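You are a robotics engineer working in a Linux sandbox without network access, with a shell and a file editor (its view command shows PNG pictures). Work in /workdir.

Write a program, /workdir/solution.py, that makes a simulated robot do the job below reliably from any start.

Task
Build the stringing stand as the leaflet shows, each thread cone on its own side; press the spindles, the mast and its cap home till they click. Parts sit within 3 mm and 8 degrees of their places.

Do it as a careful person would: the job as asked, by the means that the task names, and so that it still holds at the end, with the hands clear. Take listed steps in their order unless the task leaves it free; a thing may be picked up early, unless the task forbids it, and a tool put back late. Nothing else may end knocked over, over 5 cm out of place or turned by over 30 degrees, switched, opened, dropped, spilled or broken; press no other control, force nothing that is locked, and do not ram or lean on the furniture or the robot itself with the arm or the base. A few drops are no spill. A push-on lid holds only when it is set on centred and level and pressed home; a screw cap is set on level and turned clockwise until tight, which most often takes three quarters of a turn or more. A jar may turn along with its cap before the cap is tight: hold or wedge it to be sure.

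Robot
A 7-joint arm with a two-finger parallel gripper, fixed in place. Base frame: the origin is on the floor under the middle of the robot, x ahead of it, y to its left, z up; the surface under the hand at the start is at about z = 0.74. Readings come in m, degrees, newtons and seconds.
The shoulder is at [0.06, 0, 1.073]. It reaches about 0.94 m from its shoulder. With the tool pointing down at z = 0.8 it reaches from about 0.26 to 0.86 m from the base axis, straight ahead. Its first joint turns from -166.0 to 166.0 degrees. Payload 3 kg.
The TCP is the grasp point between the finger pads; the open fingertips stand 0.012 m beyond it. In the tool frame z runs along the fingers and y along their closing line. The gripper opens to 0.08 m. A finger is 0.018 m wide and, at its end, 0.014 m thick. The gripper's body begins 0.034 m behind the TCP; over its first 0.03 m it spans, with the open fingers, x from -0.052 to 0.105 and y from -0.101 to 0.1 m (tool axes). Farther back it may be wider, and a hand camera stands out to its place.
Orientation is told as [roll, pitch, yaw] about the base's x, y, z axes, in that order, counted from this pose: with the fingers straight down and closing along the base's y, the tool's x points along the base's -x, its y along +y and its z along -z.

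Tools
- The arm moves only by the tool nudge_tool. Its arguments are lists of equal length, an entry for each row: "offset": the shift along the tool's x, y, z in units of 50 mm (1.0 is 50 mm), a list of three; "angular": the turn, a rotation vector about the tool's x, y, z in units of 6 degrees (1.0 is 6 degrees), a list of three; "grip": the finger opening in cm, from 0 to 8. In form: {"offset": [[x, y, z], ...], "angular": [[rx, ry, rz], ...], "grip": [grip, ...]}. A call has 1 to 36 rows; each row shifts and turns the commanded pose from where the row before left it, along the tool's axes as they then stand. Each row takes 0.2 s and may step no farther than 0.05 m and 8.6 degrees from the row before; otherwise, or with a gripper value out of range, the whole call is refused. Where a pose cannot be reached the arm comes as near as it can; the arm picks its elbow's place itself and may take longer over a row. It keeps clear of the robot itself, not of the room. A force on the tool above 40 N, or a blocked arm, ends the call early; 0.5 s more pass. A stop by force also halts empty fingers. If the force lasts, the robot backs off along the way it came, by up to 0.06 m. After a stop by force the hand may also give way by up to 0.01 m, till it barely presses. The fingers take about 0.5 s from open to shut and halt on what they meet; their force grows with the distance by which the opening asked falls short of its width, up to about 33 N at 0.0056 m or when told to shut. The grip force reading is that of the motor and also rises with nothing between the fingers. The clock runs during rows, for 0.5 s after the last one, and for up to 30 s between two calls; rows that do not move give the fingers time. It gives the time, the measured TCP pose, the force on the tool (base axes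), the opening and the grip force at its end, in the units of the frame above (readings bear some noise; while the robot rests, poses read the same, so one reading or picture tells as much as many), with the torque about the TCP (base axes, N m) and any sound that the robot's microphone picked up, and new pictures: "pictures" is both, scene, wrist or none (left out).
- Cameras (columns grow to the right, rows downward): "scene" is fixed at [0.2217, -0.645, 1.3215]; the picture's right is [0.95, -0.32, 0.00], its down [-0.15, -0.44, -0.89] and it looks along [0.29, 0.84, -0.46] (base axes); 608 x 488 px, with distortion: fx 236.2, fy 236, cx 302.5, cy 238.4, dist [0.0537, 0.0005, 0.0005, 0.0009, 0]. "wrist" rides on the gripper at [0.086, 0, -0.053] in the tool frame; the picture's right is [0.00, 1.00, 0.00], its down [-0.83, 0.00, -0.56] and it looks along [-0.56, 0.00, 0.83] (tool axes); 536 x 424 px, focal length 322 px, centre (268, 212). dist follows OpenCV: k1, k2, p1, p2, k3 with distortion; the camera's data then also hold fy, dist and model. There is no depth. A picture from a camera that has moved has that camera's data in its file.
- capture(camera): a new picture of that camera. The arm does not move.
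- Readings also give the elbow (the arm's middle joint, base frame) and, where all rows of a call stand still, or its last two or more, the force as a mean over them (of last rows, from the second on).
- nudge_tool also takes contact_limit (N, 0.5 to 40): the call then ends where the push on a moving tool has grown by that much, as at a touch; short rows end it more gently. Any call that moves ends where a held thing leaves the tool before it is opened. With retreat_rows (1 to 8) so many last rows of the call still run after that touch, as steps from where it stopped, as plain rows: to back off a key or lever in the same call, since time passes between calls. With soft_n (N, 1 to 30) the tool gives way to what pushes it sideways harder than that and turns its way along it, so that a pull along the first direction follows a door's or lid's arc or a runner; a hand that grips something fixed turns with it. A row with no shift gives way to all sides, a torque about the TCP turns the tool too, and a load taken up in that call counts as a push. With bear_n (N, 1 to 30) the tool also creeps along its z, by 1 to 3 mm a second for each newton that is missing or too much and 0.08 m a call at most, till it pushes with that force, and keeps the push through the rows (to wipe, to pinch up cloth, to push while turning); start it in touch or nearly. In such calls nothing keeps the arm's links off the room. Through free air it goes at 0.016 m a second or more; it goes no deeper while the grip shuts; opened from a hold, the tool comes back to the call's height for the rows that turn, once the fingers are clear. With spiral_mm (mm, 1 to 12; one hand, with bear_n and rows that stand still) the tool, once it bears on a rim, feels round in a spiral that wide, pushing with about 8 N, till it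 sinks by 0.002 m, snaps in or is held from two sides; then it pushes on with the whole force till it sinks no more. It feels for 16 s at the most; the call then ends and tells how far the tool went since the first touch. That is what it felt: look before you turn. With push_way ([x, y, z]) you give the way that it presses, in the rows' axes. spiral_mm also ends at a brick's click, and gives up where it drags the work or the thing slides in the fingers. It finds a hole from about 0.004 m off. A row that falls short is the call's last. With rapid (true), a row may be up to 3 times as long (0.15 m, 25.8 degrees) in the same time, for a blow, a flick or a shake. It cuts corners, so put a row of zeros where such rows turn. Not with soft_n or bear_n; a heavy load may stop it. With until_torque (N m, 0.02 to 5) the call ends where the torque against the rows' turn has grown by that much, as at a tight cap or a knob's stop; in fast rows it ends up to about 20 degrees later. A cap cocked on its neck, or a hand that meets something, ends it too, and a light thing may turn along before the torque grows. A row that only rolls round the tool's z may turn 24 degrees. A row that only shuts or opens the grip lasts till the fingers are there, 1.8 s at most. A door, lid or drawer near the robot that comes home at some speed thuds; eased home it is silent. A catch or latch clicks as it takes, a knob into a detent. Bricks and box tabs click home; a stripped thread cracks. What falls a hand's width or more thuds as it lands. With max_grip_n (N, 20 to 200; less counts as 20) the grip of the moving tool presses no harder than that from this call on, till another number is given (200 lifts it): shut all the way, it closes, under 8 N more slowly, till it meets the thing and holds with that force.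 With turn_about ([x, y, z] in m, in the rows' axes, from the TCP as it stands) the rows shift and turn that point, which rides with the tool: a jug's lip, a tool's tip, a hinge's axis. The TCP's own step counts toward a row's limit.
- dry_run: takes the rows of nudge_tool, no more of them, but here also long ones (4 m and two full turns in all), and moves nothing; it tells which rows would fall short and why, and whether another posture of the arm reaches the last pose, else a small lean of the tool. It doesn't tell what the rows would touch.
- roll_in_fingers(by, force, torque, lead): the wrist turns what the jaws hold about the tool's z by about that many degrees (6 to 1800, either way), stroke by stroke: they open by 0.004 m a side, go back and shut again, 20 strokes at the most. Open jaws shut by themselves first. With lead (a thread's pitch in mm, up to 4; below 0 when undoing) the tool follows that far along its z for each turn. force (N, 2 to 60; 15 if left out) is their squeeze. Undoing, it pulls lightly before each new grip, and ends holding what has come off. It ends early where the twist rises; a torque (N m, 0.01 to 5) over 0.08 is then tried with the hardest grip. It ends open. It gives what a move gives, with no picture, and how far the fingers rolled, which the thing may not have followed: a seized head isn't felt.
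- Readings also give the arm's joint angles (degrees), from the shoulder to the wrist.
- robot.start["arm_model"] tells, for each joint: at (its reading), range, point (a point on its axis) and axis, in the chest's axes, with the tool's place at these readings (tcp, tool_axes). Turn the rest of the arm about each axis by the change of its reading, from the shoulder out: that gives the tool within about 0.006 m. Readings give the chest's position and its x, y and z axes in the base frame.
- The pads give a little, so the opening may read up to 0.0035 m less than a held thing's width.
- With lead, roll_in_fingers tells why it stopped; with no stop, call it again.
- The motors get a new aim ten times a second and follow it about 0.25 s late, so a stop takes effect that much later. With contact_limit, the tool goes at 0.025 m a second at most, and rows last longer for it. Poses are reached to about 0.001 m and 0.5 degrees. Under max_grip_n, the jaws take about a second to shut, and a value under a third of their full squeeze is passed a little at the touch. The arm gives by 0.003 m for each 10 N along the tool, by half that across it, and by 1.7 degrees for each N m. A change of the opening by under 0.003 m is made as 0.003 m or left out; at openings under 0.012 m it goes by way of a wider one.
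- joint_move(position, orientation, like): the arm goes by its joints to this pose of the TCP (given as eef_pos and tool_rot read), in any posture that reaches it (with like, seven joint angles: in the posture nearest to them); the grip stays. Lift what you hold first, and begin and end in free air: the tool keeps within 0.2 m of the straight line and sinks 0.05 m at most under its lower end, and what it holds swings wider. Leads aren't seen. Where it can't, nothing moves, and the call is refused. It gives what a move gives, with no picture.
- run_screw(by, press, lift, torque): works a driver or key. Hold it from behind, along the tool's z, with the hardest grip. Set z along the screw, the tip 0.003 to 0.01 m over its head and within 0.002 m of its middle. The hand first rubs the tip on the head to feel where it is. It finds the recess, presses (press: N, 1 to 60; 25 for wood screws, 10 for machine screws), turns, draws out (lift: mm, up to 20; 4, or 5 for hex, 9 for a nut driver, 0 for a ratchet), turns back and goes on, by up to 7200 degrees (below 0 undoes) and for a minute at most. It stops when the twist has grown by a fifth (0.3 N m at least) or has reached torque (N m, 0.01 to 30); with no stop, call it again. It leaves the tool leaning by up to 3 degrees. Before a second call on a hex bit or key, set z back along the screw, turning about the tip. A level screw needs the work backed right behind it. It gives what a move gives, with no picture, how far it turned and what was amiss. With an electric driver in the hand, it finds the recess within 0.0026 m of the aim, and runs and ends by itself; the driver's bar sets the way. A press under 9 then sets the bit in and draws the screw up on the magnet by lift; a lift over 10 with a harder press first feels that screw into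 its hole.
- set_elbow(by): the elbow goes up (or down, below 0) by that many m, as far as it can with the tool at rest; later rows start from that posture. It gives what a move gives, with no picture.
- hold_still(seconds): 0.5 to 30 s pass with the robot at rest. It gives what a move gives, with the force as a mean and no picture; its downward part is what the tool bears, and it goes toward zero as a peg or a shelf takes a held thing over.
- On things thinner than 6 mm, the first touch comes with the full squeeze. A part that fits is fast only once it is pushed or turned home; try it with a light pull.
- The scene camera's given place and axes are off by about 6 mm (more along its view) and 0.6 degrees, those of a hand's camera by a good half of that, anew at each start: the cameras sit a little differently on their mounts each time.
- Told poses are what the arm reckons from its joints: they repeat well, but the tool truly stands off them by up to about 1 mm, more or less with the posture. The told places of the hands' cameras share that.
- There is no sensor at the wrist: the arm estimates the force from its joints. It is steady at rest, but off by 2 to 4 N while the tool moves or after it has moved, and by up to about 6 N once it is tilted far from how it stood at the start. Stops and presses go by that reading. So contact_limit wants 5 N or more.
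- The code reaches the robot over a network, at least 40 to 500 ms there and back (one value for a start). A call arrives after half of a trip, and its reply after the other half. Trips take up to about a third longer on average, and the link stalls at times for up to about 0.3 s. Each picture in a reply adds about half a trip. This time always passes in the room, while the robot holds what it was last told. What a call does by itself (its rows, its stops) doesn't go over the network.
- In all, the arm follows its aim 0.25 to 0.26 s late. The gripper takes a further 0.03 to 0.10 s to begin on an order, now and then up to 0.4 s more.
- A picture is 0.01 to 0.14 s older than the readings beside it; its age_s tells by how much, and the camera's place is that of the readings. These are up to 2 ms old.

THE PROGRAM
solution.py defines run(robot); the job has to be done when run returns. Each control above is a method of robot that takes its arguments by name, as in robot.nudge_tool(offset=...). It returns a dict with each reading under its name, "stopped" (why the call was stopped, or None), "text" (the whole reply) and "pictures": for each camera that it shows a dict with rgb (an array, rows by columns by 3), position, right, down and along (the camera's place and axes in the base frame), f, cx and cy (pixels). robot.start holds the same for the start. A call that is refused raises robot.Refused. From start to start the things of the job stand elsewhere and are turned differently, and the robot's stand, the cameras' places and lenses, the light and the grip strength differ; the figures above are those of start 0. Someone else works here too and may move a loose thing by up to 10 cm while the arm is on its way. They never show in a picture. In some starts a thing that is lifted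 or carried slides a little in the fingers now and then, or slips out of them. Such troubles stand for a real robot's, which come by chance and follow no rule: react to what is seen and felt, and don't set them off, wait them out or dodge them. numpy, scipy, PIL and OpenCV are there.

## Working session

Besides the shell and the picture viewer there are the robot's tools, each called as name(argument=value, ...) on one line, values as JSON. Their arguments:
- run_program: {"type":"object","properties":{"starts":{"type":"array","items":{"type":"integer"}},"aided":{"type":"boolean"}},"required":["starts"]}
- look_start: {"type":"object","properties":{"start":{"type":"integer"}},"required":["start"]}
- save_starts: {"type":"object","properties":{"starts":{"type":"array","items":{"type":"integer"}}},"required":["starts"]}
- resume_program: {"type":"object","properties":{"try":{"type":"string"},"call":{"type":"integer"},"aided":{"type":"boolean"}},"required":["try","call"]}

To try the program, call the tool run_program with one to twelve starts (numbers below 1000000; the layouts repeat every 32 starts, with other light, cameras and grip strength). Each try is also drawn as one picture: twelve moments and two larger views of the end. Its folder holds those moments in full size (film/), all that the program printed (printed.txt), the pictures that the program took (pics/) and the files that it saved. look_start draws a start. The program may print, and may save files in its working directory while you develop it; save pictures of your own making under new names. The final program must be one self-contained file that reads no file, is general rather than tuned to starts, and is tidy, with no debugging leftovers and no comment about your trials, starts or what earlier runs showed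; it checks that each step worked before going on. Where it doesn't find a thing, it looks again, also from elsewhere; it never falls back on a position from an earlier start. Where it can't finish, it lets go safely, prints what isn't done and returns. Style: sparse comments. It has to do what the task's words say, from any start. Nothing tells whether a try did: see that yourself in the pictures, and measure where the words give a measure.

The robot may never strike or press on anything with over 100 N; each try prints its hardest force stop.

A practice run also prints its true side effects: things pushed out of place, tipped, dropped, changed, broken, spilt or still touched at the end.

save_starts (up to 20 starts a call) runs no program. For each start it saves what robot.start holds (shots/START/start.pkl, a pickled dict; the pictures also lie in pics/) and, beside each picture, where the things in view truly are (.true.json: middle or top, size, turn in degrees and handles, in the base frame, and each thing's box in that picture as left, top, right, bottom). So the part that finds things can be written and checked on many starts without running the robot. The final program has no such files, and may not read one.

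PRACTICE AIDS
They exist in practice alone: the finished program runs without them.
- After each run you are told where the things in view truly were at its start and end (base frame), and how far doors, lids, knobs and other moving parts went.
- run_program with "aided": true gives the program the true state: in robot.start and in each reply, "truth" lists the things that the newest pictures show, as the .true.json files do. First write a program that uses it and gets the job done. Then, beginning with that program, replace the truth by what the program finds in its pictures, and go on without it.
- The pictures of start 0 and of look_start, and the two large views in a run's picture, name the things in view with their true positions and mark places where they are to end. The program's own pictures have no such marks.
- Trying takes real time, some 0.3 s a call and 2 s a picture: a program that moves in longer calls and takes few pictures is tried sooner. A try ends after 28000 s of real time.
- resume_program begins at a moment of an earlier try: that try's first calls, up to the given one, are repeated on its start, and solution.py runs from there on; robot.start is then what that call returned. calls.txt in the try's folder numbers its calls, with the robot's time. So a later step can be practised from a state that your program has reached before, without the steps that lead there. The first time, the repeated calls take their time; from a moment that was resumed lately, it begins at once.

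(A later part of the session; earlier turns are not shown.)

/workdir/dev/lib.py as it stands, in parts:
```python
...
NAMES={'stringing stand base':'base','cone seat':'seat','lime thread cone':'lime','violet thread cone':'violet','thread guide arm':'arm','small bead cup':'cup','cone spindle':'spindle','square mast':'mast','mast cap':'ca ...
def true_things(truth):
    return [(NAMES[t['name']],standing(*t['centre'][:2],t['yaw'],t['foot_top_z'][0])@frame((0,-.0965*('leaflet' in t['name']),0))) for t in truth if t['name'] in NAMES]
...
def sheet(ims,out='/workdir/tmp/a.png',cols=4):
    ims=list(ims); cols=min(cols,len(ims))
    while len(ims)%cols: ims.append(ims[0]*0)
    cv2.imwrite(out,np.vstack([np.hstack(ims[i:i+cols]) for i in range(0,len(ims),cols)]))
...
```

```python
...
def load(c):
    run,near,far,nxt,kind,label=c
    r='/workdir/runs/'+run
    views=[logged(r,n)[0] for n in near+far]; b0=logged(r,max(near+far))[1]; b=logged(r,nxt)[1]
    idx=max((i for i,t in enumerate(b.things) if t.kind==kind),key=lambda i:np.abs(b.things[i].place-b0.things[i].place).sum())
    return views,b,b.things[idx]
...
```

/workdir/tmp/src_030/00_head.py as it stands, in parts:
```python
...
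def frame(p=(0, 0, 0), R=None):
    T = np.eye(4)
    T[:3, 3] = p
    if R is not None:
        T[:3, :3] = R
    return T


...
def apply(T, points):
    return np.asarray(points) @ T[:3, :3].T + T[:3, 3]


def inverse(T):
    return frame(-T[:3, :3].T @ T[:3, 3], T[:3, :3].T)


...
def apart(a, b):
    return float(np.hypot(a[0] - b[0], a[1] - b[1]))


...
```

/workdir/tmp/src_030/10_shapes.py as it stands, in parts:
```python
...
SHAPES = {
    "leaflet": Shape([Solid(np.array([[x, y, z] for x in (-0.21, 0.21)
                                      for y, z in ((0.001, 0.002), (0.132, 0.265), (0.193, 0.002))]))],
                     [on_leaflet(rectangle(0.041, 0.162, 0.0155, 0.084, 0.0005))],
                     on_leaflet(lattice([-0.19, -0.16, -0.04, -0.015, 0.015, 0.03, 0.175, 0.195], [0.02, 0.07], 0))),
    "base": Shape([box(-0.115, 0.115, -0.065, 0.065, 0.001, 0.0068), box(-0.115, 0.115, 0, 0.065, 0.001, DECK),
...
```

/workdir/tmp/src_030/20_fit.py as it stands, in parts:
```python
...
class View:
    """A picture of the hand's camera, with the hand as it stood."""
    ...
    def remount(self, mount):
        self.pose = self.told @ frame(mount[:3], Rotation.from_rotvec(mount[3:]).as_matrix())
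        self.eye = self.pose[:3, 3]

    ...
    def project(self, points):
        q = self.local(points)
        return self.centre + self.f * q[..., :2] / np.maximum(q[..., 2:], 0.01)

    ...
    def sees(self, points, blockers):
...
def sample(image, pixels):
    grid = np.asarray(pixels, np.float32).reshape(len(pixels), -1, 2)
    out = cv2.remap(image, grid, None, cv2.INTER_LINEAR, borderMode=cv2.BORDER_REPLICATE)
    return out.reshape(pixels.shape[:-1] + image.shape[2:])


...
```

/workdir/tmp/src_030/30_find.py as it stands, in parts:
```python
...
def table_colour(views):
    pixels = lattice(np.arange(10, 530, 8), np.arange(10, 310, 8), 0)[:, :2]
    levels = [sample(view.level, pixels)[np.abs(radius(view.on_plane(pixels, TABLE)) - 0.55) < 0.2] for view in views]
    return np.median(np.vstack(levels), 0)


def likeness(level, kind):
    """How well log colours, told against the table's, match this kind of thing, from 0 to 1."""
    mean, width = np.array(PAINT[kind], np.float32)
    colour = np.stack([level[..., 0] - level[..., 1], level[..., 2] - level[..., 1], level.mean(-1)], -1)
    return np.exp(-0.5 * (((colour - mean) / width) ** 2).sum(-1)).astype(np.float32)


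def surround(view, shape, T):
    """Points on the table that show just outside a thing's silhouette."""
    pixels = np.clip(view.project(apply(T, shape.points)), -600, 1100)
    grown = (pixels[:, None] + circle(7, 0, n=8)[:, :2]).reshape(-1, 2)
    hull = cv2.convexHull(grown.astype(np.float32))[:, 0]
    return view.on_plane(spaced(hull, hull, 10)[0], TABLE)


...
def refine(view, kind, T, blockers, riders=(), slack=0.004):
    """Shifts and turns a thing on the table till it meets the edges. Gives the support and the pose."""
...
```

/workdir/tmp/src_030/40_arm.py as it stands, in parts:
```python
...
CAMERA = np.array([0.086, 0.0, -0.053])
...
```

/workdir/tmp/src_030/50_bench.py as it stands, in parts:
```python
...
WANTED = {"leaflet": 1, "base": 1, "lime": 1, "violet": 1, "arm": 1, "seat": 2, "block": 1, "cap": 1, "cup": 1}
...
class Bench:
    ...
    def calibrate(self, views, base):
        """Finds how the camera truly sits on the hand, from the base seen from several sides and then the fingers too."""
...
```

View /workdir/tmp/a.png

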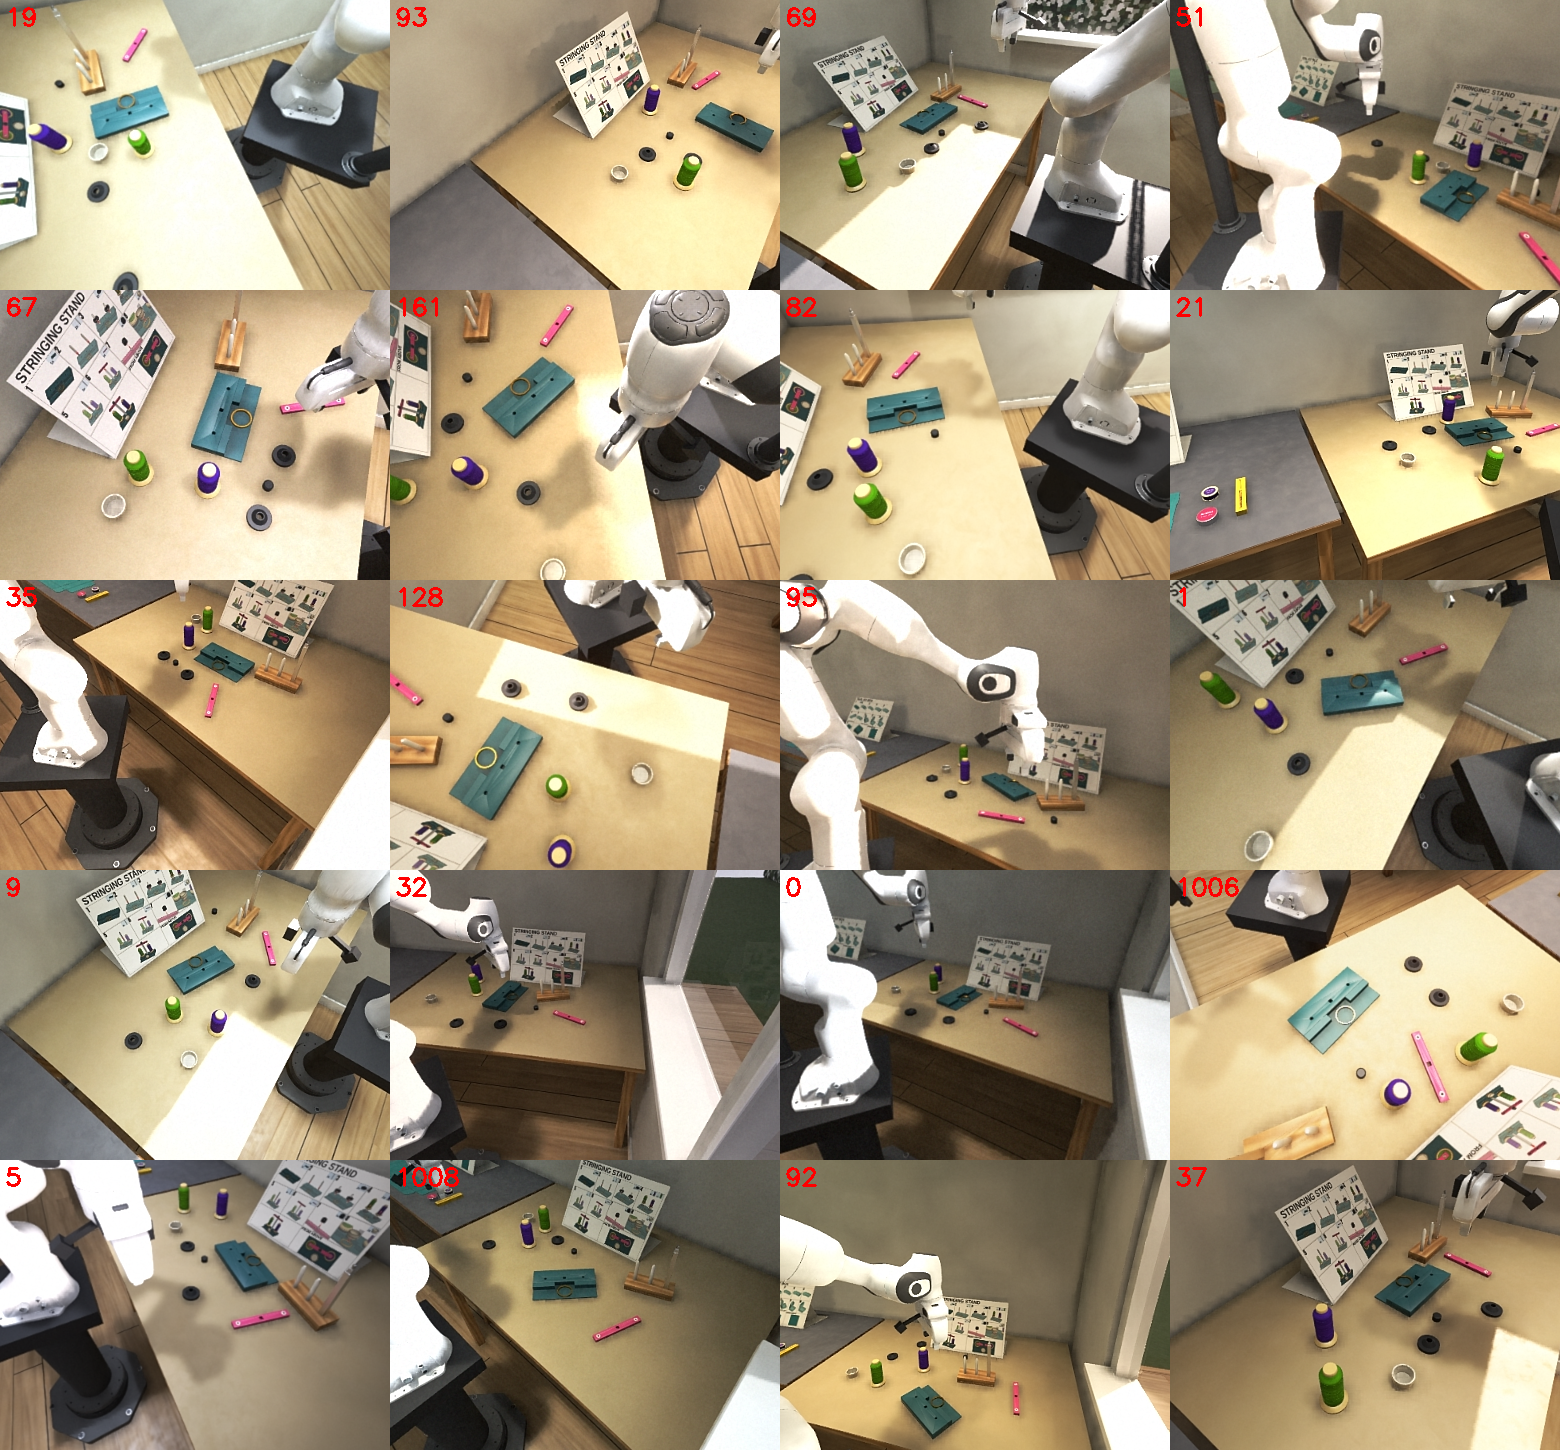

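```bash
cd /workdir && ls -d runs/*_start{69,128,161,1,9,37,155} ; for d in runs/*_start{69,128,161,9,37}; do echo $d $(ls $d | grep -c pkl) $(ls $d/pics | wc -l); done; cat dev/wrap.py; cat runs/031_start155/pics/002_wrist.json; sed -n 1,168p src/00_head.py
```

```text
runs/002_start1
runs/011_start37
runs/017_start1
runs/018_start9
runs/022_start69
runs/029_start128
runs/031_start155
runs/031_start161
runs/022_start69 58 120
runs/029_start128 59 122
runs/031_start161 0 120
runs/018_start9 49 102
runs/011_start37 1 18


# ---- development tracing
import pickle, time, sys, traceback
np.set_printoptions(precision=4, suppress=True, linewidth=200)
LOG = open("log.txt", "w")
STATE = dict(n=0, job=None, depth=0, pics=0)
def log(*a): print("  " * STATE["depth"] + " ".join(map(str, a)), file=LOG, flush=True)
def short(x):
    if isinstance(x, Thing): return x.kind + short(x.pose)
    if isinstance(x, Step): return x.name
    if isinstance(x, View): return f"view{getattr(x, 'n', '')}"
    if isinstance(x, np.ndarray) and x.shape == (4, 4): return "[%.4f %.4f %.4f y%.1f t%.1f]" % (*x[:3, 3], yaw_of(x), tilt_of(x))
    if isinstance(x, np.ndarray) and x.shape == (5,): return "(%.4f %.4f %.4f y%.1f p%.1f)" % tuple(x)
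    if isinstance(x, (float, np.floating)): return "%.4g" % x
    if isinstance(x, (tuple, list)): return "(" + " ".join(map(short, x[:6])) + ")"
    if isinstance(x, Shape): return "."
    return str(x)[:60]
def trace(cls, name, enter=True):
    if not hasattr(cls, name): return
    f = getattr(cls, name)
    def g(self, *a, **k):
        head = name + " " + " ".join(short(x) for x in a if not (isinstance(x, list) and x and isinstance(x[0], tuple)))
        if enter:
            log(">", head); STATE["depth"] += 1
        try:
            r = f(self, *a, **k)
        except Trouble as e:
            if not getattr(e, "told", 0): log("!! Trouble", name, e); print(f"#{STATE['n']} {name}: {e}"); e.told = 1
            raise
        finally:
            if enter: STATE["depth"] -= 1
        if name == "check" and r is not False: pass
        elif not enter: log(head, "->", short(r), "s%.2f" % STATE.get("support", 0))
        elif r is not None: log("<", short(r))
        return r
    setattr(cls, name, g)
for n, v in list(vars(Job).items()):
    if callable(v) and not n.startswith("_") and n not in ("views_from", "steer"): trace(Job, n, n not in ("shows", "choose"))
for n, v in list(vars(Bench).items()):
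    if callable(v) and not n.startswith("_") and n not in ("of", "on", "others", "missing", "look", "judge", "colour", "agreement", "sightings"): trace(Bench, n, False)
_fe = fit_edges
def fit_edges(*a, **k):
    r = _fe(*a, **k); STATE["support"] = r[1]; return r
class Spy:
    def __init__(s, r): s.r, s.start, s.Refused = r, r.start, r.Refused
    def __getattr__(s, name):
        def g(**k):
            o = getattr(s.r, name)(**k); STATE["n"] += 1
            if name != "capture":
                heard = [l for l in o["text"].splitlines() if l.startswith("heard") or "out of reach" in l]
                log(f"#{STATE['n']} t{o['time_s']} x{len(k.get('grip', []))} {o['eef_pos']} {o['tool_rot']} F{o['ft_force']} w{o['gripper_width']} j3={o['joint angles'][2]} j5={o['joint angles'][4]}", str(o["stopped"] or "")[:90], *heard)
            return o
        return g
_look = Bench.look
def look(self):
    v = _look(self); v.n = STATE["n"]; STATE["pics"] += 1
    pickle.dump(dict(rgb=v.rgb.astype(np.uint8), told=v.told, f=v.f, centre=v.centre, tool=v.tool, opening=v.opening, mount=self.mount, table=self.table,
                     things=[(t.kind, t.place, -1 if t.carrier is None else -2 if t.carrier is self.arm else self.things.index(t.carrier)) for t in self.things]), open(f"v{v.n}.pkl", "wb"))
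    return v
Bench.look = look
_run = run
def run(robot):
    t0, c0 = time.time(), time.process_time()
    try:
        _run(Spy(robot))
    except Exception:
        log(traceback.format_exc()); print(traceback.format_exc().splitlines()[-1])
    print(f"{STATE['n']} calls {STATE['pics']} pics {time.time() - t0:.0f}s cpu {time.process_time() - c0:.0f}s")
{"position": [0.4776, 0.0952, 1.2238], "right": [-0.2188, 0.9758, 0.0007], "down": [0.9204, 0.2062, 0.332], "along": [0.3238, 0.0733, -0.9433], "f": 322.5, "cx": 268.0, "cy": 212.0, "age_s": 0.046}"""Builds the stringing stand: spindles, seats, cones, mast, guide arm, cap and bead cup."""
from collections import namedtuple
from contextlib import suppress
from functools import cached_property
from itertools import chain, groupby, product

import cv2
import numpy as np
from scipy.spatial import ConvexHull
from scipy.spatial.transform import Rotation

TABLE = 0.74
SHOULDER = np.array([0.06, 0.0, 1.073])
UP = np.array([0.0, 0.0, 1.0])


class Trouble(Exception):
    """A step went wrong and has to be taken up again."""


class Slipped(Trouble):
    """The fingers have lost their hold."""


class Awry(Trouble):
    """A part has to be put down and taken anew."""


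class Lost(Trouble):
    """A thing is nowhere to be seen."""


# ---------------------------------------------------------------- geometry

def frame(p=(0, 0, 0), R=None):
    T = np.eye(4)
    T[:3, 3] = p
    if R is not None:
        T[:3, :3] = R
    return T


def turn(axis, degrees):
    return Rotation.from_rotvec(np.radians(degrees) * np.eye(3)["xyz".index(axis)]).as_matrix()


def about(point, rotvec):
    """A turn about a point, by a rotation vector in degrees."""
    return frame(point, Rotation.from_rotvec(rotvec, degrees=True).as_matrix()) @ frame(-point)


def standing(x, y, yaw=0.0, z=TABLE):
    return frame((x, y, z), turn("z", yaw))


def apply(T, points):
    return np.asarray(points) @ T[:3, :3].T + T[:3, 3]


def inverse(T):
    return frame(-T[:3, :3].T @ T[:3, 3], T[:3, :3].T)


def yaw_of(T):
    return azimuth(T[:3, 0])


def tilt_of(T):
    return np.degrees(np.arccos(np.clip(T[2, 2], -1, 1)))


def wrap(degrees, period=360.0):
    return (degrees + period / 2) % period - period / 2


def bearing(p):
    return azimuth(p[..., :2] - SHOULDER[:2])


def radius(p):
    return np.hypot(p[..., 0] - SHOULDER[0], p[..., 1])


def unit(v):
    return v / (np.linalg.norm(v, axis=-1, keepdims=True) + 1e-12)


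def heading(degrees, slope=0.0):
    return polar(np.cos(slope), degrees, np.sin(slope)) - SHOULDER * [1, 1, 0]


def azimuth(v):
    return np.degrees(np.arctan2(v[..., 1], v[..., 0]))


def polar(r, degrees, z):
    a = np.radians(degrees)
    return np.stack(np.broadcast_arrays(SHOULDER[0] + r * np.cos(a), r * np.sin(a), z), -1)


def apart(a, b):
    return float(np.hypot(a[0] - b[0], a[1] - b[1]))


def circle(r, z, x=0.0, y=0.0, n=32):
    a = np.arange(n) * 2 * np.pi / n
    return np.stack([x + r * np.cos(a), y + r * np.sin(a), np.full(n, z)], 1)


def rectangle(x0, x1, y0, y1, z):
    return np.array([[x0, y0, z], [x1, y0, z], [x1, y1, z], [x0, y1, z]], float)


def lattice(xs, ys, zs):
    return np.stack(np.meshgrid(xs, ys, zs, indexing="ij"), -1).reshape(-1, 3).astype(float)


class Solid:
    """A convex piece of a thing."""

    def __init__(self, points):
        self.points = points
        self.planes = np.unique(ConvexHull(points).equations.round(7), axis=0)
        self.middle = (points.min(0) + points.max(0)) / 2
        self.half = points.max(0) - self.middle

    def distance(self, points):
        """About how far the points are from this wedge, box or turned piece."""
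        if len(self.points) < 8:
            return (points @ self.planes[:, :3].T + self.planes[:, 3]).max(1)
        d = np.abs(points - self.middle)
        if len(self.points) > 8:
            d[:, 0], d[:, 1] = np.hypot(d[:, 0], d[:, 1]), -1
        d -= self.half
        return np.linalg.norm(np.maximum(d, 0), axis=1) + np.minimum(d.max(1), 0)

    def hides(self, eye, points):
        """Which lines of sight from eye to the points pass through this piece."""
        normals, offsets = self.planes[:, :3], self.planes[:, 3] + 0.0003
        start = normals @ eye + offsets
        rate = (points - eye) @ normals.T
        cross = -start / np.where(np.abs(rate) < 1e-12, 1e-12, rate)
        enter = np.where(rate <= -1e-12, cross, 0).max(1)
        leave = np.where(rate > -1e-12, cross, 1).min(1)
        return enter < leave


def box(x0, x1, y0, y1, z0, z1):
    return Solid(np.vstack([rectangle(x0, x1, y0, y1, z0), rectangle(x0, x1, y0, y1, z1)]))


def post(half, z0, z1):
    return box(-half, half, -half, half, z0, z1)


def lathe(*profile):
    return Solid(np.vstack([circle(r, z) for r, z in profile]))


class Shape:
    """Convex pieces, closed lines that show on its faces (at z = 0 from below), and points that show its colour."""

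    def __init__(self, solids, marks=(), core=None):
        self.solids, self.marks, self.core = solids, marks, core
        self.points = np.vstack([s.points for s in solids] or marks)
        self.low, self.high = self.points.min(0), self.points.max(0)
        self.middle = (self.low + self.high) / 2
        self.size = np.linalg.norm(self.points - self.middle, axis=1).max()
```

save_starts(starts=[155,69,128,161,37])

```text
shots/155: start.pkl, pics/000_scene.true.json, pics/000_wrist.true.json
shots/69: start.pkl, pics/000_scene.true.json, pics/000_wrist.true.json
shots/128: start.pkl, pics/000_scene.true.json, pics/000_wrist.true.json
shots/161: start.pkl, pics/000_scene.true.json, pics/000_wrist.true.json
shots/37: start.pkl, pics/000_scene.true.json, pics/000_wrist.true.json
```

```bash
cd /workdir && grep -n "CAMERA" src/*.py | head; python3 -c "
import json
d=json.load(open('shots/155/pics/000_scene.true.json')); print(json.dumps(d)[:900])
"; python3 - <<'E'
import cv2, numpy as np, glob
ims=[]
for r in ['022_start69','029_start128','031_start161','018_start9']:
    fs=sorted(glob.glob(f'runs/{r}/pics/*wrist.png'))
    sc=[( (cv2.imread(f).min(2)>=225)[:300].mean(),f) for f in fs]
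    sc.sort(reverse=True)
    for v,f in sc[0:12:3]:
        im=cv2.resize(cv2.imread(f),None,fx=.72,fy=.72); cv2.putText(im,r[4:]+' '+f[-13:-10],(5,20),0,0.6,(0,0,255),2); ims.append(im)
cv2.imwrite('tmp/a.png',np.vstack([np.hstack(ims[i:i+4]) for i in range(0,16,4)]))
E
```

```text
src/20_fit.py:12:        self.told = frame(apply(tool, CAMERA), Rotation.from_matrix(axes).as_matrix())
src/40_arm.py:6:CAMERA = np.array([0.086, 0.0, -0.053])
src/60_plan.py:112:    foot = held[:3, 3] - CAMERA
src/60_plan.py:143:    body = np.vstack([body[body[:, 2] < -0.03], [*CAMERA, 0.035]])
{"time_s": 0.0, "things": [{"name": "stringing stand base", "centre": [0.57, -0.1, 0.753], "size": [0.23, 0.13, 0.026], "yaw": -90.0, "tilt": 0, "foot_top_z": [0.74, 0.766], "box": [207, 195, 286, 254]}, {"name": "cone seat", "centre": [0.655, 0.078, 0.751], "size": [0.056, 0.056, 0.022], "yaw": 27.0, "tilt": 0, "foot_top_z": [0.74, 0.762], "box": [225, 185, 241, 196]}, {"name": "lime thread cone", "centre": [0.366, 0.212, 0.798], "size": [0.062, 0.062, 0.117], "yaw": -109.0, "tilt": 0, "foot_top_z": [0.74, 0.857], "box": [112, 179, 146, 218]}, {"name": "cone seat", "centre": [0.686, -0.011, 0.751], "size": [0.056, 0.056, 0.022], "yaw": -179.0, "tilt": 0, "foot_top_z": [0.74, 0.762], "box": [248, 191, 264, 203]}, {"name": "violet thread cone", "centre": [0.521, 0.122, 0.798], "size": [0.062, 0.062, 0.117], "yaw": 147.0, "tilt": 0, "foot_top_z": [0.74, 0.857], "box": [177, 171, 203, 208]}
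```

View /workdir/tmp/a.png

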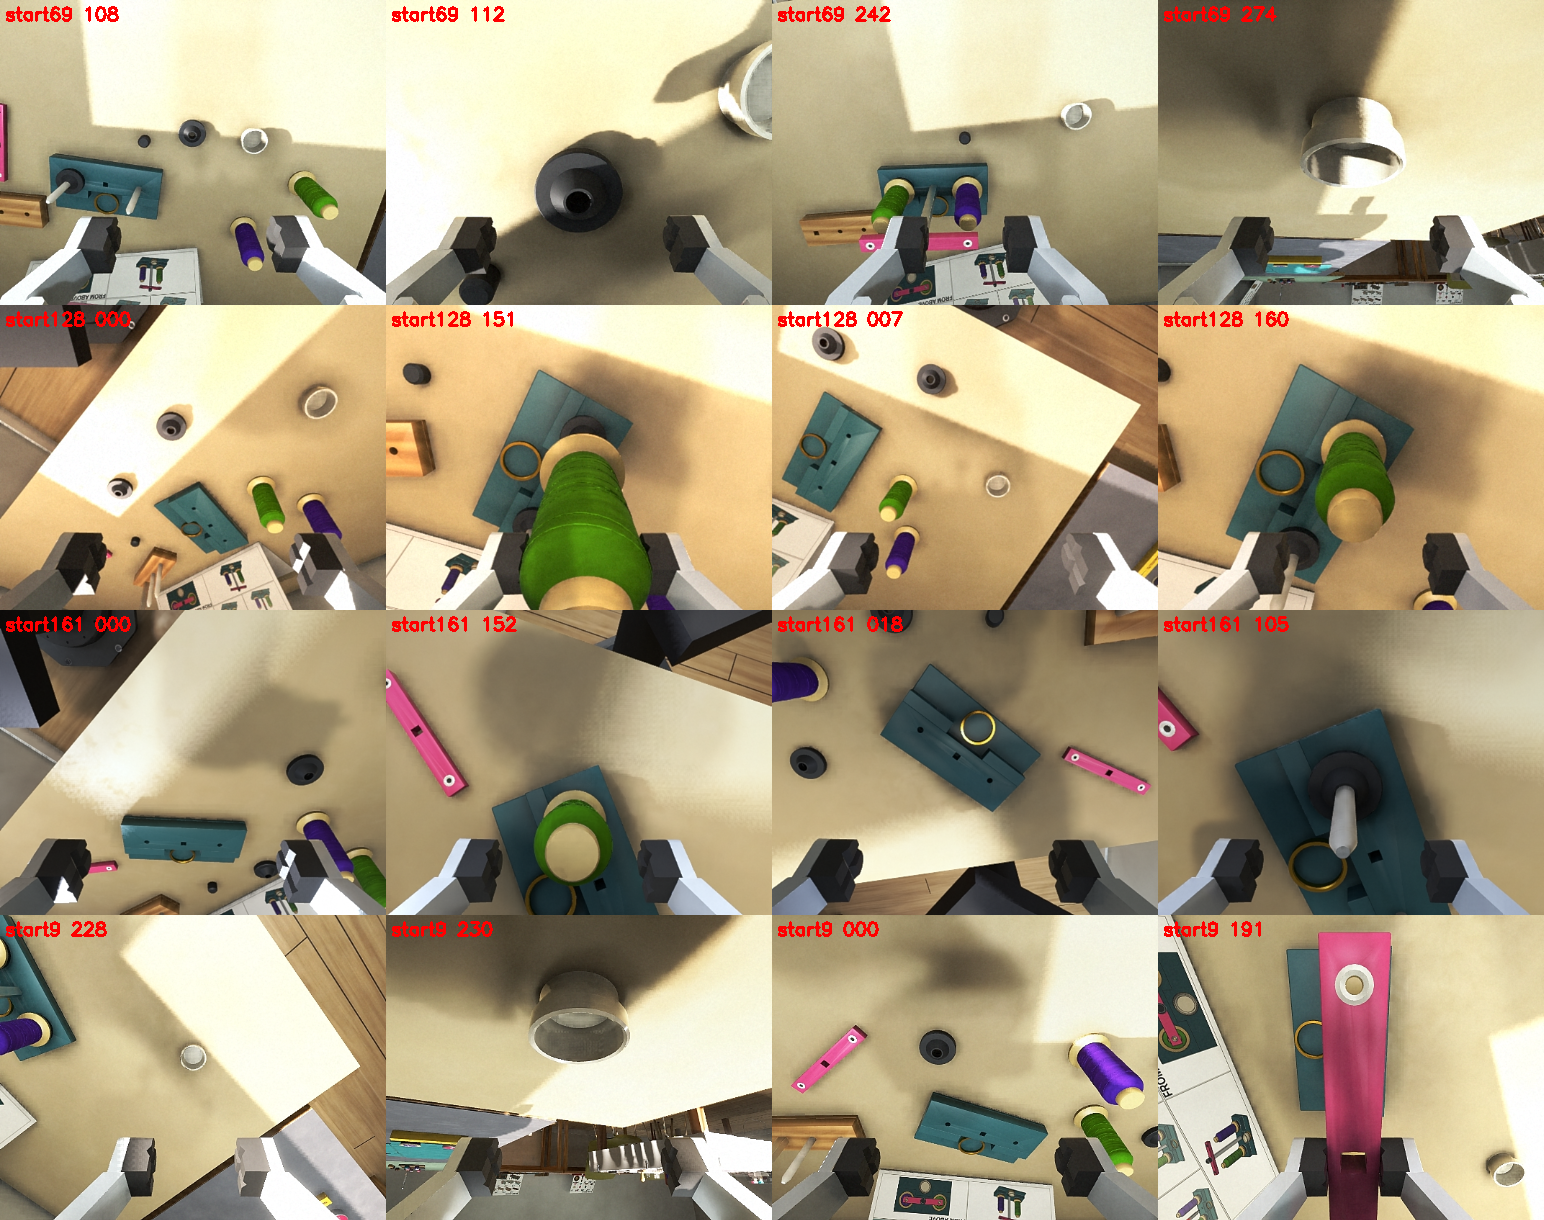

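```bash
cd /workdir && cat >> dev/lib.py <<'E'
import json
def plain_view(f,mount=np.zeros(6),opening=0.08):
    """A view from a run's own picture and its .json (the tool is reckoned from the camera)."""
    j=json.load(open(f[:-3]+'json')); R=np.stack([j['right'],j['down'],j['along']],1)
    a=np.arctan2(.56,.83); C=frame(CAMERA,np.array([[0,1,0],[-np.cos(a),0,-np.sin(a)],[-np.sin(a),0,np.cos(a)]]).T)
    R=Rotation.from_matrix(R).as_matrix()
    return View(dict(j,rgb=cv2.imread(f)[:,:,::-1]),frame(j['position'],R)@inverse(C),opening,mount)
def start_truth(s):
    out={}
    for n in ('scene','wrist'):
        for t in json.load(open(f'/workdir/shots/{s}/pics/000_{n}.true.json'))['things']: out[(t['name'],tuple(t['centre']))]=t
    return true_things(list(out.values()))
E
cat > dev/t_sun.py <<'E'
exec(open('/workdir/dev/lib.py').read())
np.set_printoptions(precision=2,suppress=True,linewidth=160)
for run,s in (('031_start155',155),('029_start128',128),('022_start69',69),('031_start161',161)):
    fs=sorted(glob.glob(f'/workdir/runs/{run}/pics/*wrist.png'))[1:]
    fs=fs[:16] if s==155 else fs[:7]
    V=[plain_view(f) for f in fs]; th=start_truth(s)
    b=Bench(None); b.table=table_colour(V[:4]); print(s,'table',np.exp(b.table)-8)
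    B=[T for k,T in th if k=='base'][0]
    print(b.calibrate([V[3],*V[4:7]],B))
    for v in V: v.remount(b.mount)
    for k,T in th:
        if k not in WANTED: continue
        for i,v in enumerate(V):
            oth=[(SHAPES[kk],U) for kk,U in th if U is not T and kk in SHAPES]
            core=apply(T,SHAPES[k].core); seen=v.sees(core,oth)
            if seen.mean()<.5: continue
            inner=sample(v.level,v.project(core[seen])); ar=np.median(sample(v.level,v.project(surround(v,SHAPES[k],T))),0)
            if ar.mean()<np.log(215): continue
            sup,U=refine(v,k,T,oth)
            print(' ',k,i,'rgb',np.exp(np.median(inner,0))-8,'around',np.exp(ar)-8,'like %.2f %.2f'%(likeness(inner-b.table,k).mean(),likeness(inner-ar,k).mean()),'sup %.2f'%sup,'err %.1f'%(1e3*apart(U[:3,3],T[:3,3])))
E
OMP_NUM_THREADS=1 python3 dev/t_sun.py
```

```text
155 table [121.17  94.39  70.48]
True
  lime 6 rgb [237.09 252.03 103.97] around [253.7  252.   185.32] like 0.31 0.32 sup 0.45 err 1.9
  lime 7 rgb [228.69 229.23 137.71] around [236.13 216.47 173.46] like 0.06 0.10 sup 0.51 err 0.9
128 table [207.6  171.41 116.88]
True
  seat 2 rgb [154.01 138.74 128.9 ] around [253.23 253.45 225.05] like 0.23 0.04 sup 0.71 err 2.3
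  seat 3 rgb [93.97 85.09 79.73] around [244.47 218.98 168.02] like 0.57 0.50 sup 0.70 err 1.8
  seat 5 rgb [113.46 100.93  94.78] around [250.   232.72 185.32] like 0.40 0.26 sup 0.64 err 1.5
  seat 6 rgb [83.29 77.17 74.25] around [253.64 245.4  189.08] like 0.61 0.30 sup 0.60 err 2.0
  seat 0 rgb [126.02 113.31 104.92] around [253.87 252.92 206.74] like 0.32 0.10 sup 0.68 err 1.8
  seat 1 rgb [88.71 81.2  76.11] around [246.39 227.14 177.52] like 0.64 0.38 sup 0.70 err 1.1
  seat 2 rgb [101.14  92.65  86.3 ] around [254.05 235.85 181.89] like 0.49 0.37 sup 0.72 err 1.4
  seat 3 rgb [105.91  95.2   89.43] around [245.82 224.82 174.63] like 0.44 0.33 sup 0.74 err 1.6
  seat 5 rgb [80.98 74.33 71.14] around [246.76 224.55 169.1 ] like 0.68 0.59 sup 0.66 err 1.7
  seat 6 rgb [97.51 88.38 84.88] around [254.06 253.47 209.08] like 0.52 0.13 sup 0.63 err 1.8
69 table [180.85 168.82 130.63]
True
161 table [144.57 127.05  96.53]
True
```

save_starts(starts=[1020,1021,1022,1023,1024,1025,1026,1027,1028,1029,1030,1031,1032,1033,1034,1035,1036,1037,1038,1039])

```text
shots/1020: start.pkl, pics/000_scene.true.json, pics/000_wrist.true.json
shots/1021: start.pkl, pics/000_scene.true.json, pics/000_wrist.true.json
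shots/1022: start.pkl, pics/000_scene.true.json, pics/000_wrist.true.json
shots/1023: start.pkl, pics/000_scene.true.json, pics/000_wrist.true.json
shots/1024: start.pkl, pics/000_scene.true.json, pics/000_wrist.true.json
shots/1025: start.pkl, pics/000_scene.true.json, pics/000_wrist.true.json
shots/1026: start.pkl, pics/000_scene.true.json, pics/000_wrist.true.json
shots/1027: start.pkl, pics/000_scene.true.json, pics/000_wrist.true.json
shots/1028: start.pkl, pics/000_scene.true.json, pics/000_wrist.true.json
shots/1029: start.pkl, pics/000_scene.true.json, pics/000_wrist.true.json
shots/1030: start.pkl, pics/000_scene.true.json, pics/000_wrist.true.json
shots/1031: start.pkl, pics/000_scene.true.json, pics/000_wrist.true.json
shots/1032: start.pkl, pics/000_scene.true.json, pics/000_wrist.true.json
shots/1033: start.pkl, pics/000_scene.true.json, pics/000_wrist.true.json
shots/1034: start.pkl, pics/000_scene.true.json, pics/000_wrist.true.json
shots/1035: start.pkl, pics/000_scene.true.json, pics/000_wrist.true.json
shots/1036: start.pkl, pics/000_scene.true.json, pics/000_wrist.true.json
shots/1037: start.pkl, pics/000_scene.true.json, pics/000_wrist.true.json
shots/1038: start.pkl, pics/000_scene.true.json, pics/000_wrist.true.json
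shots/1039: start.pkl, pics/000_scene.true.json, pics/000_wrist.true.json
```

save_starts(starts=[1040,1041,1042,1043,1044,1045,1046,1047,1048,1049,1050,1051,1052,1053,1054,1055,1056,1057,1058,1059])

```text
shots/1040: start.pkl, pics/000_scene.true.json, pics/000_wrist.true.json
shots/1041: start.pkl, pics/000_scene.true.json, pics/000_wrist.true.json
shots/1042: start.pkl, pics/000_scene.true.json, pics/000_wrist.true.json
shots/1043: start.pkl, pics/000_scene.true.json, pics/000_wrist.true.json
shots/1044: start.pkl, pics/000_scene.true.json, pics/000_wrist.true.json
shots/1045: start.pkl, pics/000_scene.true.json, pics/000_wrist.true.json
shots/1046: start.pkl, pics/000_scene.true.json, pics/000_wrist.true.json
shots/1047: start.pkl, pics/000_scene.true.json, pics/000_wrist.true.json
shots/1048: start.pkl, pics/000_scene.true.json, pics/000_wrist.true.json
shots/1049: start.pkl, pics/000_scene.true.json, pics/000_wrist.true.json
shots/1050: start.pkl, pics/000_scene.true.json, pics/000_wrist.true.json
shots/1051: start.pkl, pics/000_scene.true.json, pics/000_wrist.true.json
shots/1052: start.pkl, pics/000_scene.true.json, pics/000_wrist.true.json
shots/1053: start.pkl, pics/000_scene.true.json, pics/000_wrist.true.json
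shots/1054: start.pkl, pics/000_scene.true.json, pics/000_wrist.true.json
shots/1055: start.pkl, pics/000_scene.true.json, pics/000_wrist.true.json
shots/1056: start.pkl, pics/000_scene.true.json, pics/000_wrist.true.json
shots/1057: start.pkl, pics/000_scene.true.json, pics/000_wrist.true.json
shots/1058: start.pkl, pics/000_scene.true.json, pics/000_wrist.true.json
shots/1059: start.pkl, pics/000_scene.true.json, pics/000_wrist.true.json
```

save_starts(starts=[1060,1061,1062,1063,1064,1065,1066,1067,1068,1069,1070,1071,1072,1073,1074,1075,1076,1077,1078,1079])

```text
shots/1060: start.pkl, pics/000_scene.true.json, pics/000_wrist.true.json
shots/1061: start.pkl, pics/000_scene.true.json, pics/000_wrist.true.json
shots/1062: start.pkl, pics/000_scene.true.json, pics/000_wrist.true.json
shots/1063: start.pkl, pics/000_scene.true.json, pics/000_wrist.true.json
shots/1064: start.pkl, pics/000_scene.true.json, pics/000_wrist.true.json
shots/1065: start.pkl, pics/000_scene.true.json, pics/000_wrist.true.json
shots/1066: start.pkl, pics/000_scene.true.json, pics/000_wrist.true.json
shots/1067: start.pkl, pics/000_scene.true.json, pics/000_wrist.true.json
shots/1068: start.pkl, pics/000_scene.true.json, pics/000_wrist.true.json
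shots/1069: start.pkl, pics/000_scene.true.json, pics/000_wrist.true.json
shots/1070: start.pkl, pics/000_scene.true.json, pics/000_wrist.true.json
shots/1071: start.pkl, pics/000_scene.true.json, pics/000_wrist.true.json
shots/1072: start.pkl, pics/000_scene.true.json, pics/000_wrist.true.json
shots/1073: start.pkl, pics/000_scene.true.json, pics/000_wrist.true.json
shots/1074: start.pkl, pics/000_scene.true.json, pics/000_wrist.true.json
shots/1075: start.pkl, pics/000_scene.true.json, pics/000_wrist.true.json
shots/1076: start.pkl, pics/000_scene.true.json, pics/000_wrist.true.json
shots/1077: start.pkl, pics/000_scene.true.json, pics/000_wrist.true.json
shots/1078: start.pkl, pics/000_scene.true.json, pics/000_wrist.true.json
shots/1079: start.pkl, pics/000_scene.true.json, pics/000_wrist.true.json
```

save_starts(starts=[1080,1081,1082,1083,1084,1085,1086,1087,1088,1089,1090,1091,1092,1093,1094,1095,1096,1097,1098,1099])

```text
shots/1080: start.pkl, pics/000_scene.true.json, pics/000_wrist.true.json
shots/1081: start.pkl, pics/000_scene.true.json, pics/000_wrist.true.json
shots/1082: start.pkl, pics/000_scene.true.json, pics/000_wrist.true.json
shots/1083: start.pkl, pics/000_scene.true.json, pics/000_wrist.true.json
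shots/1084: start.pkl, pics/000_scene.true.json, pics/000_wrist.true.json
shots/1085: start.pkl, pics/000_scene.true.json, pics/000_wrist.true.json
shots/1086: start.pkl, pics/000_scene.true.json, pics/000_wrist.true.json
shots/1087: start.pkl, pics/000_scene.true.json, pics/000_wrist.true.json
shots/1088: start.pkl, pics/000_scene.true.json, pics/000_wrist.true.json
shots/1089: start.pkl, pics/000_scene.true.json, pics/000_wrist.true.json
shots/1090: start.pkl, pics/000_scene.true.json, pics/000_wrist.true.json
shots/1091: start.pkl, pics/000_scene.true.json, pics/000_wrist.true.json
shots/1092: start.pkl, pics/000_scene.true.json, pics/000_wrist.true.json
shots/1093: start.pkl, pics/000_scene.true.json, pics/000_wrist.true.json
shots/1094: start.pkl, pics/000_scene.true.json, pics/000_wrist.true.json
shots/1095: start.pkl, pics/000_scene.true.json, pics/000_wrist.true.json
shots/1096: start.pkl, pics/000_scene.true.json, pics/000_wrist.true.json
shots/1097: start.pkl, pics/000_scene.true.json, pics/000_wrist.true.json
shots/1098: start.pkl, pics/000_scene.true.json, pics/000_wrist.true.json
shots/1099: start.pkl, pics/000_scene.true.json, pics/000_wrist.true.json
```

save_starts(starts=[1100,1101,1102,1103,1104,1105,1106,1107,1108,1109,1110,1111,1112,1113,1114,1115,1116,1117,1118,1119])

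```text
shots/1100: start.pkl, pics/000_scene.true.json, pics/000_wrist.true.json
shots/1101: start.pkl, pics/000_scene.true.json, pics/000_wrist.true.json
shots/1102: start.pkl, pics/000_scene.true.json, pics/000_wrist.true.json
shots/1103: start.pkl, pics/000_scene.true.json, pics/000_wrist.true.json
shots/1104: start.pkl, pics/000_scene.true.json, pics/000_wrist.true.json
shots/1105: start.pkl, pics/000_scene.true.json, pics/000_wrist.true.json
shots/1106: start.pkl, pics/000_scene.true.json, pics/000_wrist.true.json
shots/1107: start.pkl, pics/000_scene.true.json, pics/000_wrist.true.json
shots/1108: start.pkl, pics/000_scene.true.json, pics/000_wrist.true.json
shots/1109: start.pkl, pics/000_scene.true.json, pics/000_wrist.true.json
shots/1110: start.pkl, pics/000_scene.true.json, pics/000_wrist.true.json
shots/1111: start.pkl, pics/000_scene.true.json, pics/000_wrist.true.json
shots/1112: start.pkl, pics/000_scene.true.json, pics/000_wrist.true.json
shots/1113: start.pkl, pics/000_scene.true.json, pics/000_wrist.true.json
shots/1114: start.pkl, pics/000_scene.true.json, pics/000_wrist.true.json
shots/1115: start.pkl, pics/000_scene.true.json, pics/000_wrist.true.json
shots/1116: start.pkl, pics/000_scene.true.json, pics/000_wrist.true.json
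shots/1117: start.pkl, pics/000_scene.true.json, pics/000_wrist.true.json
shots/1118: start.pkl, pics/000_scene.true.json, pics/000_wrist.true.json
shots/1119: start.pkl, pics/000_scene.true.json, pics/000_wrist.true.json
```

```bash
cd /workdir && cat > dev/sun2.py <<'E'
exec(open('/workdir/dev/lib.py').read())
import re
rows=[]
for d in sorted(glob.glob('shots/*')):
    s=int(d.split('/')[1]); best=(0,'',None)
    for cam in ('scene','wrist'):
        im=cv2.imread(f'{d}/pics/000_{cam}.png').astype(float); out=[]
        for t in json.load(open(f'{d}/pics/000_{cam}.true.json'))['things']:
            if t['name'] not in NAMES or NAMES[t['name']] in('leaflet','mast','spindle'): continue
            l,tp,r,b=t['box']; m=4
            c=im[max(tp-m,0):b+m,max(l-m,0):r+m]
            if c.size: out.append((NAMES[t['name']],(c[...,1]>=248).mean()))
        for k,v in out:
            if v>best[0]: best=(v,k,f'{d}/pics/000_{cam}.png')
    rows.append((best[0],s,best[1],best[2]))
rows.sort(key=lambda r:-r[0])
print(len(rows),[(s,k,round(float(v),2)) for v,s,k,f in rows[:24]])
ims=[]
for v,s,k,f in rows[:20]:
    im=cv2.resize(cv2.imread(f),(390,308)); cv2.putText(im,f'{s} {k}',(5,25),0,0.8,(0,0,255),2); ims.append(im)
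sheet(ims)
E
python3 dev/sun2.py
```

```text
Traceback (most recent call last):
  File "/workdir/dev/sun2.py", line 10, in <module>
    l,tp,r,b=t['box']; m=4
             ~^^^^^^^
KeyError: 'box'
```

View /workdir/tmp/a.png

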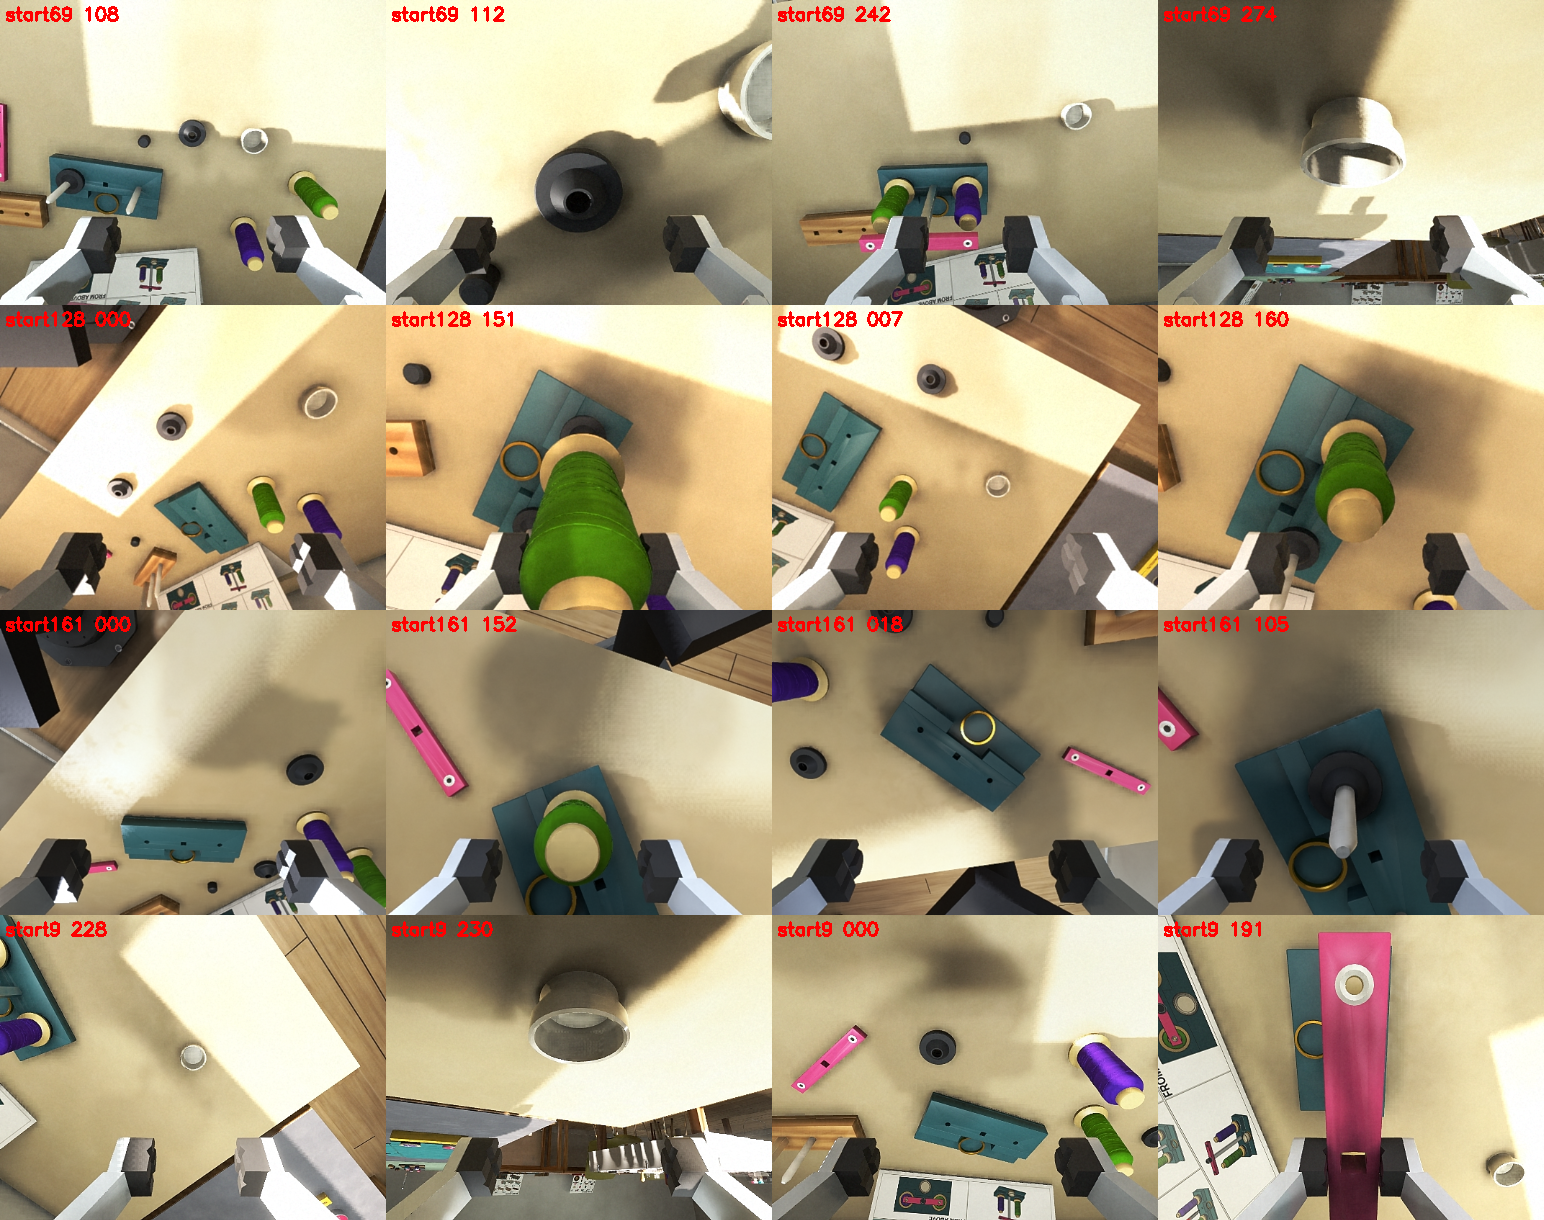

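```bash
cd /workdir && sed -i "s/if t\['name'\] not in NAMES or/if 'box' not in t or t['name'] not in NAMES or/; s/rows\[:20\]/rows[:16]/" dev/sun2.py && python3 dev/sun2.py
```

```text
157 [(1056, 'seat', 0.5), (1102, 'seat', 0.47), (1006, 'seat', 0.46), (128, 'seat', 0.46), (1091, 'seat', 0.43), (12, 'cap', 0.35), (19, 'lime', 0.31), (1039, 'cup', 0.24), (9, 'violet', 0.23), (69, 'seat', 0.21), (1074, 'cup', 0.18), (21, 'cup', 0.18), (1060, 'arm', 0.13), (161, 'cup', 0.12), (1002, 'lime', 0.1), (1094, 'lime', 0.1), (1118, 'violet', 0.1), (1030, 'lime', 0.08), (1058, 'cup', 0.07), (3, 'arm', 0.07), (1066, 'seat', 0.07), (1027, 'violet', 0.07), (1059, 'violet', 0.07), (25, 'lime', 0.06)]
```

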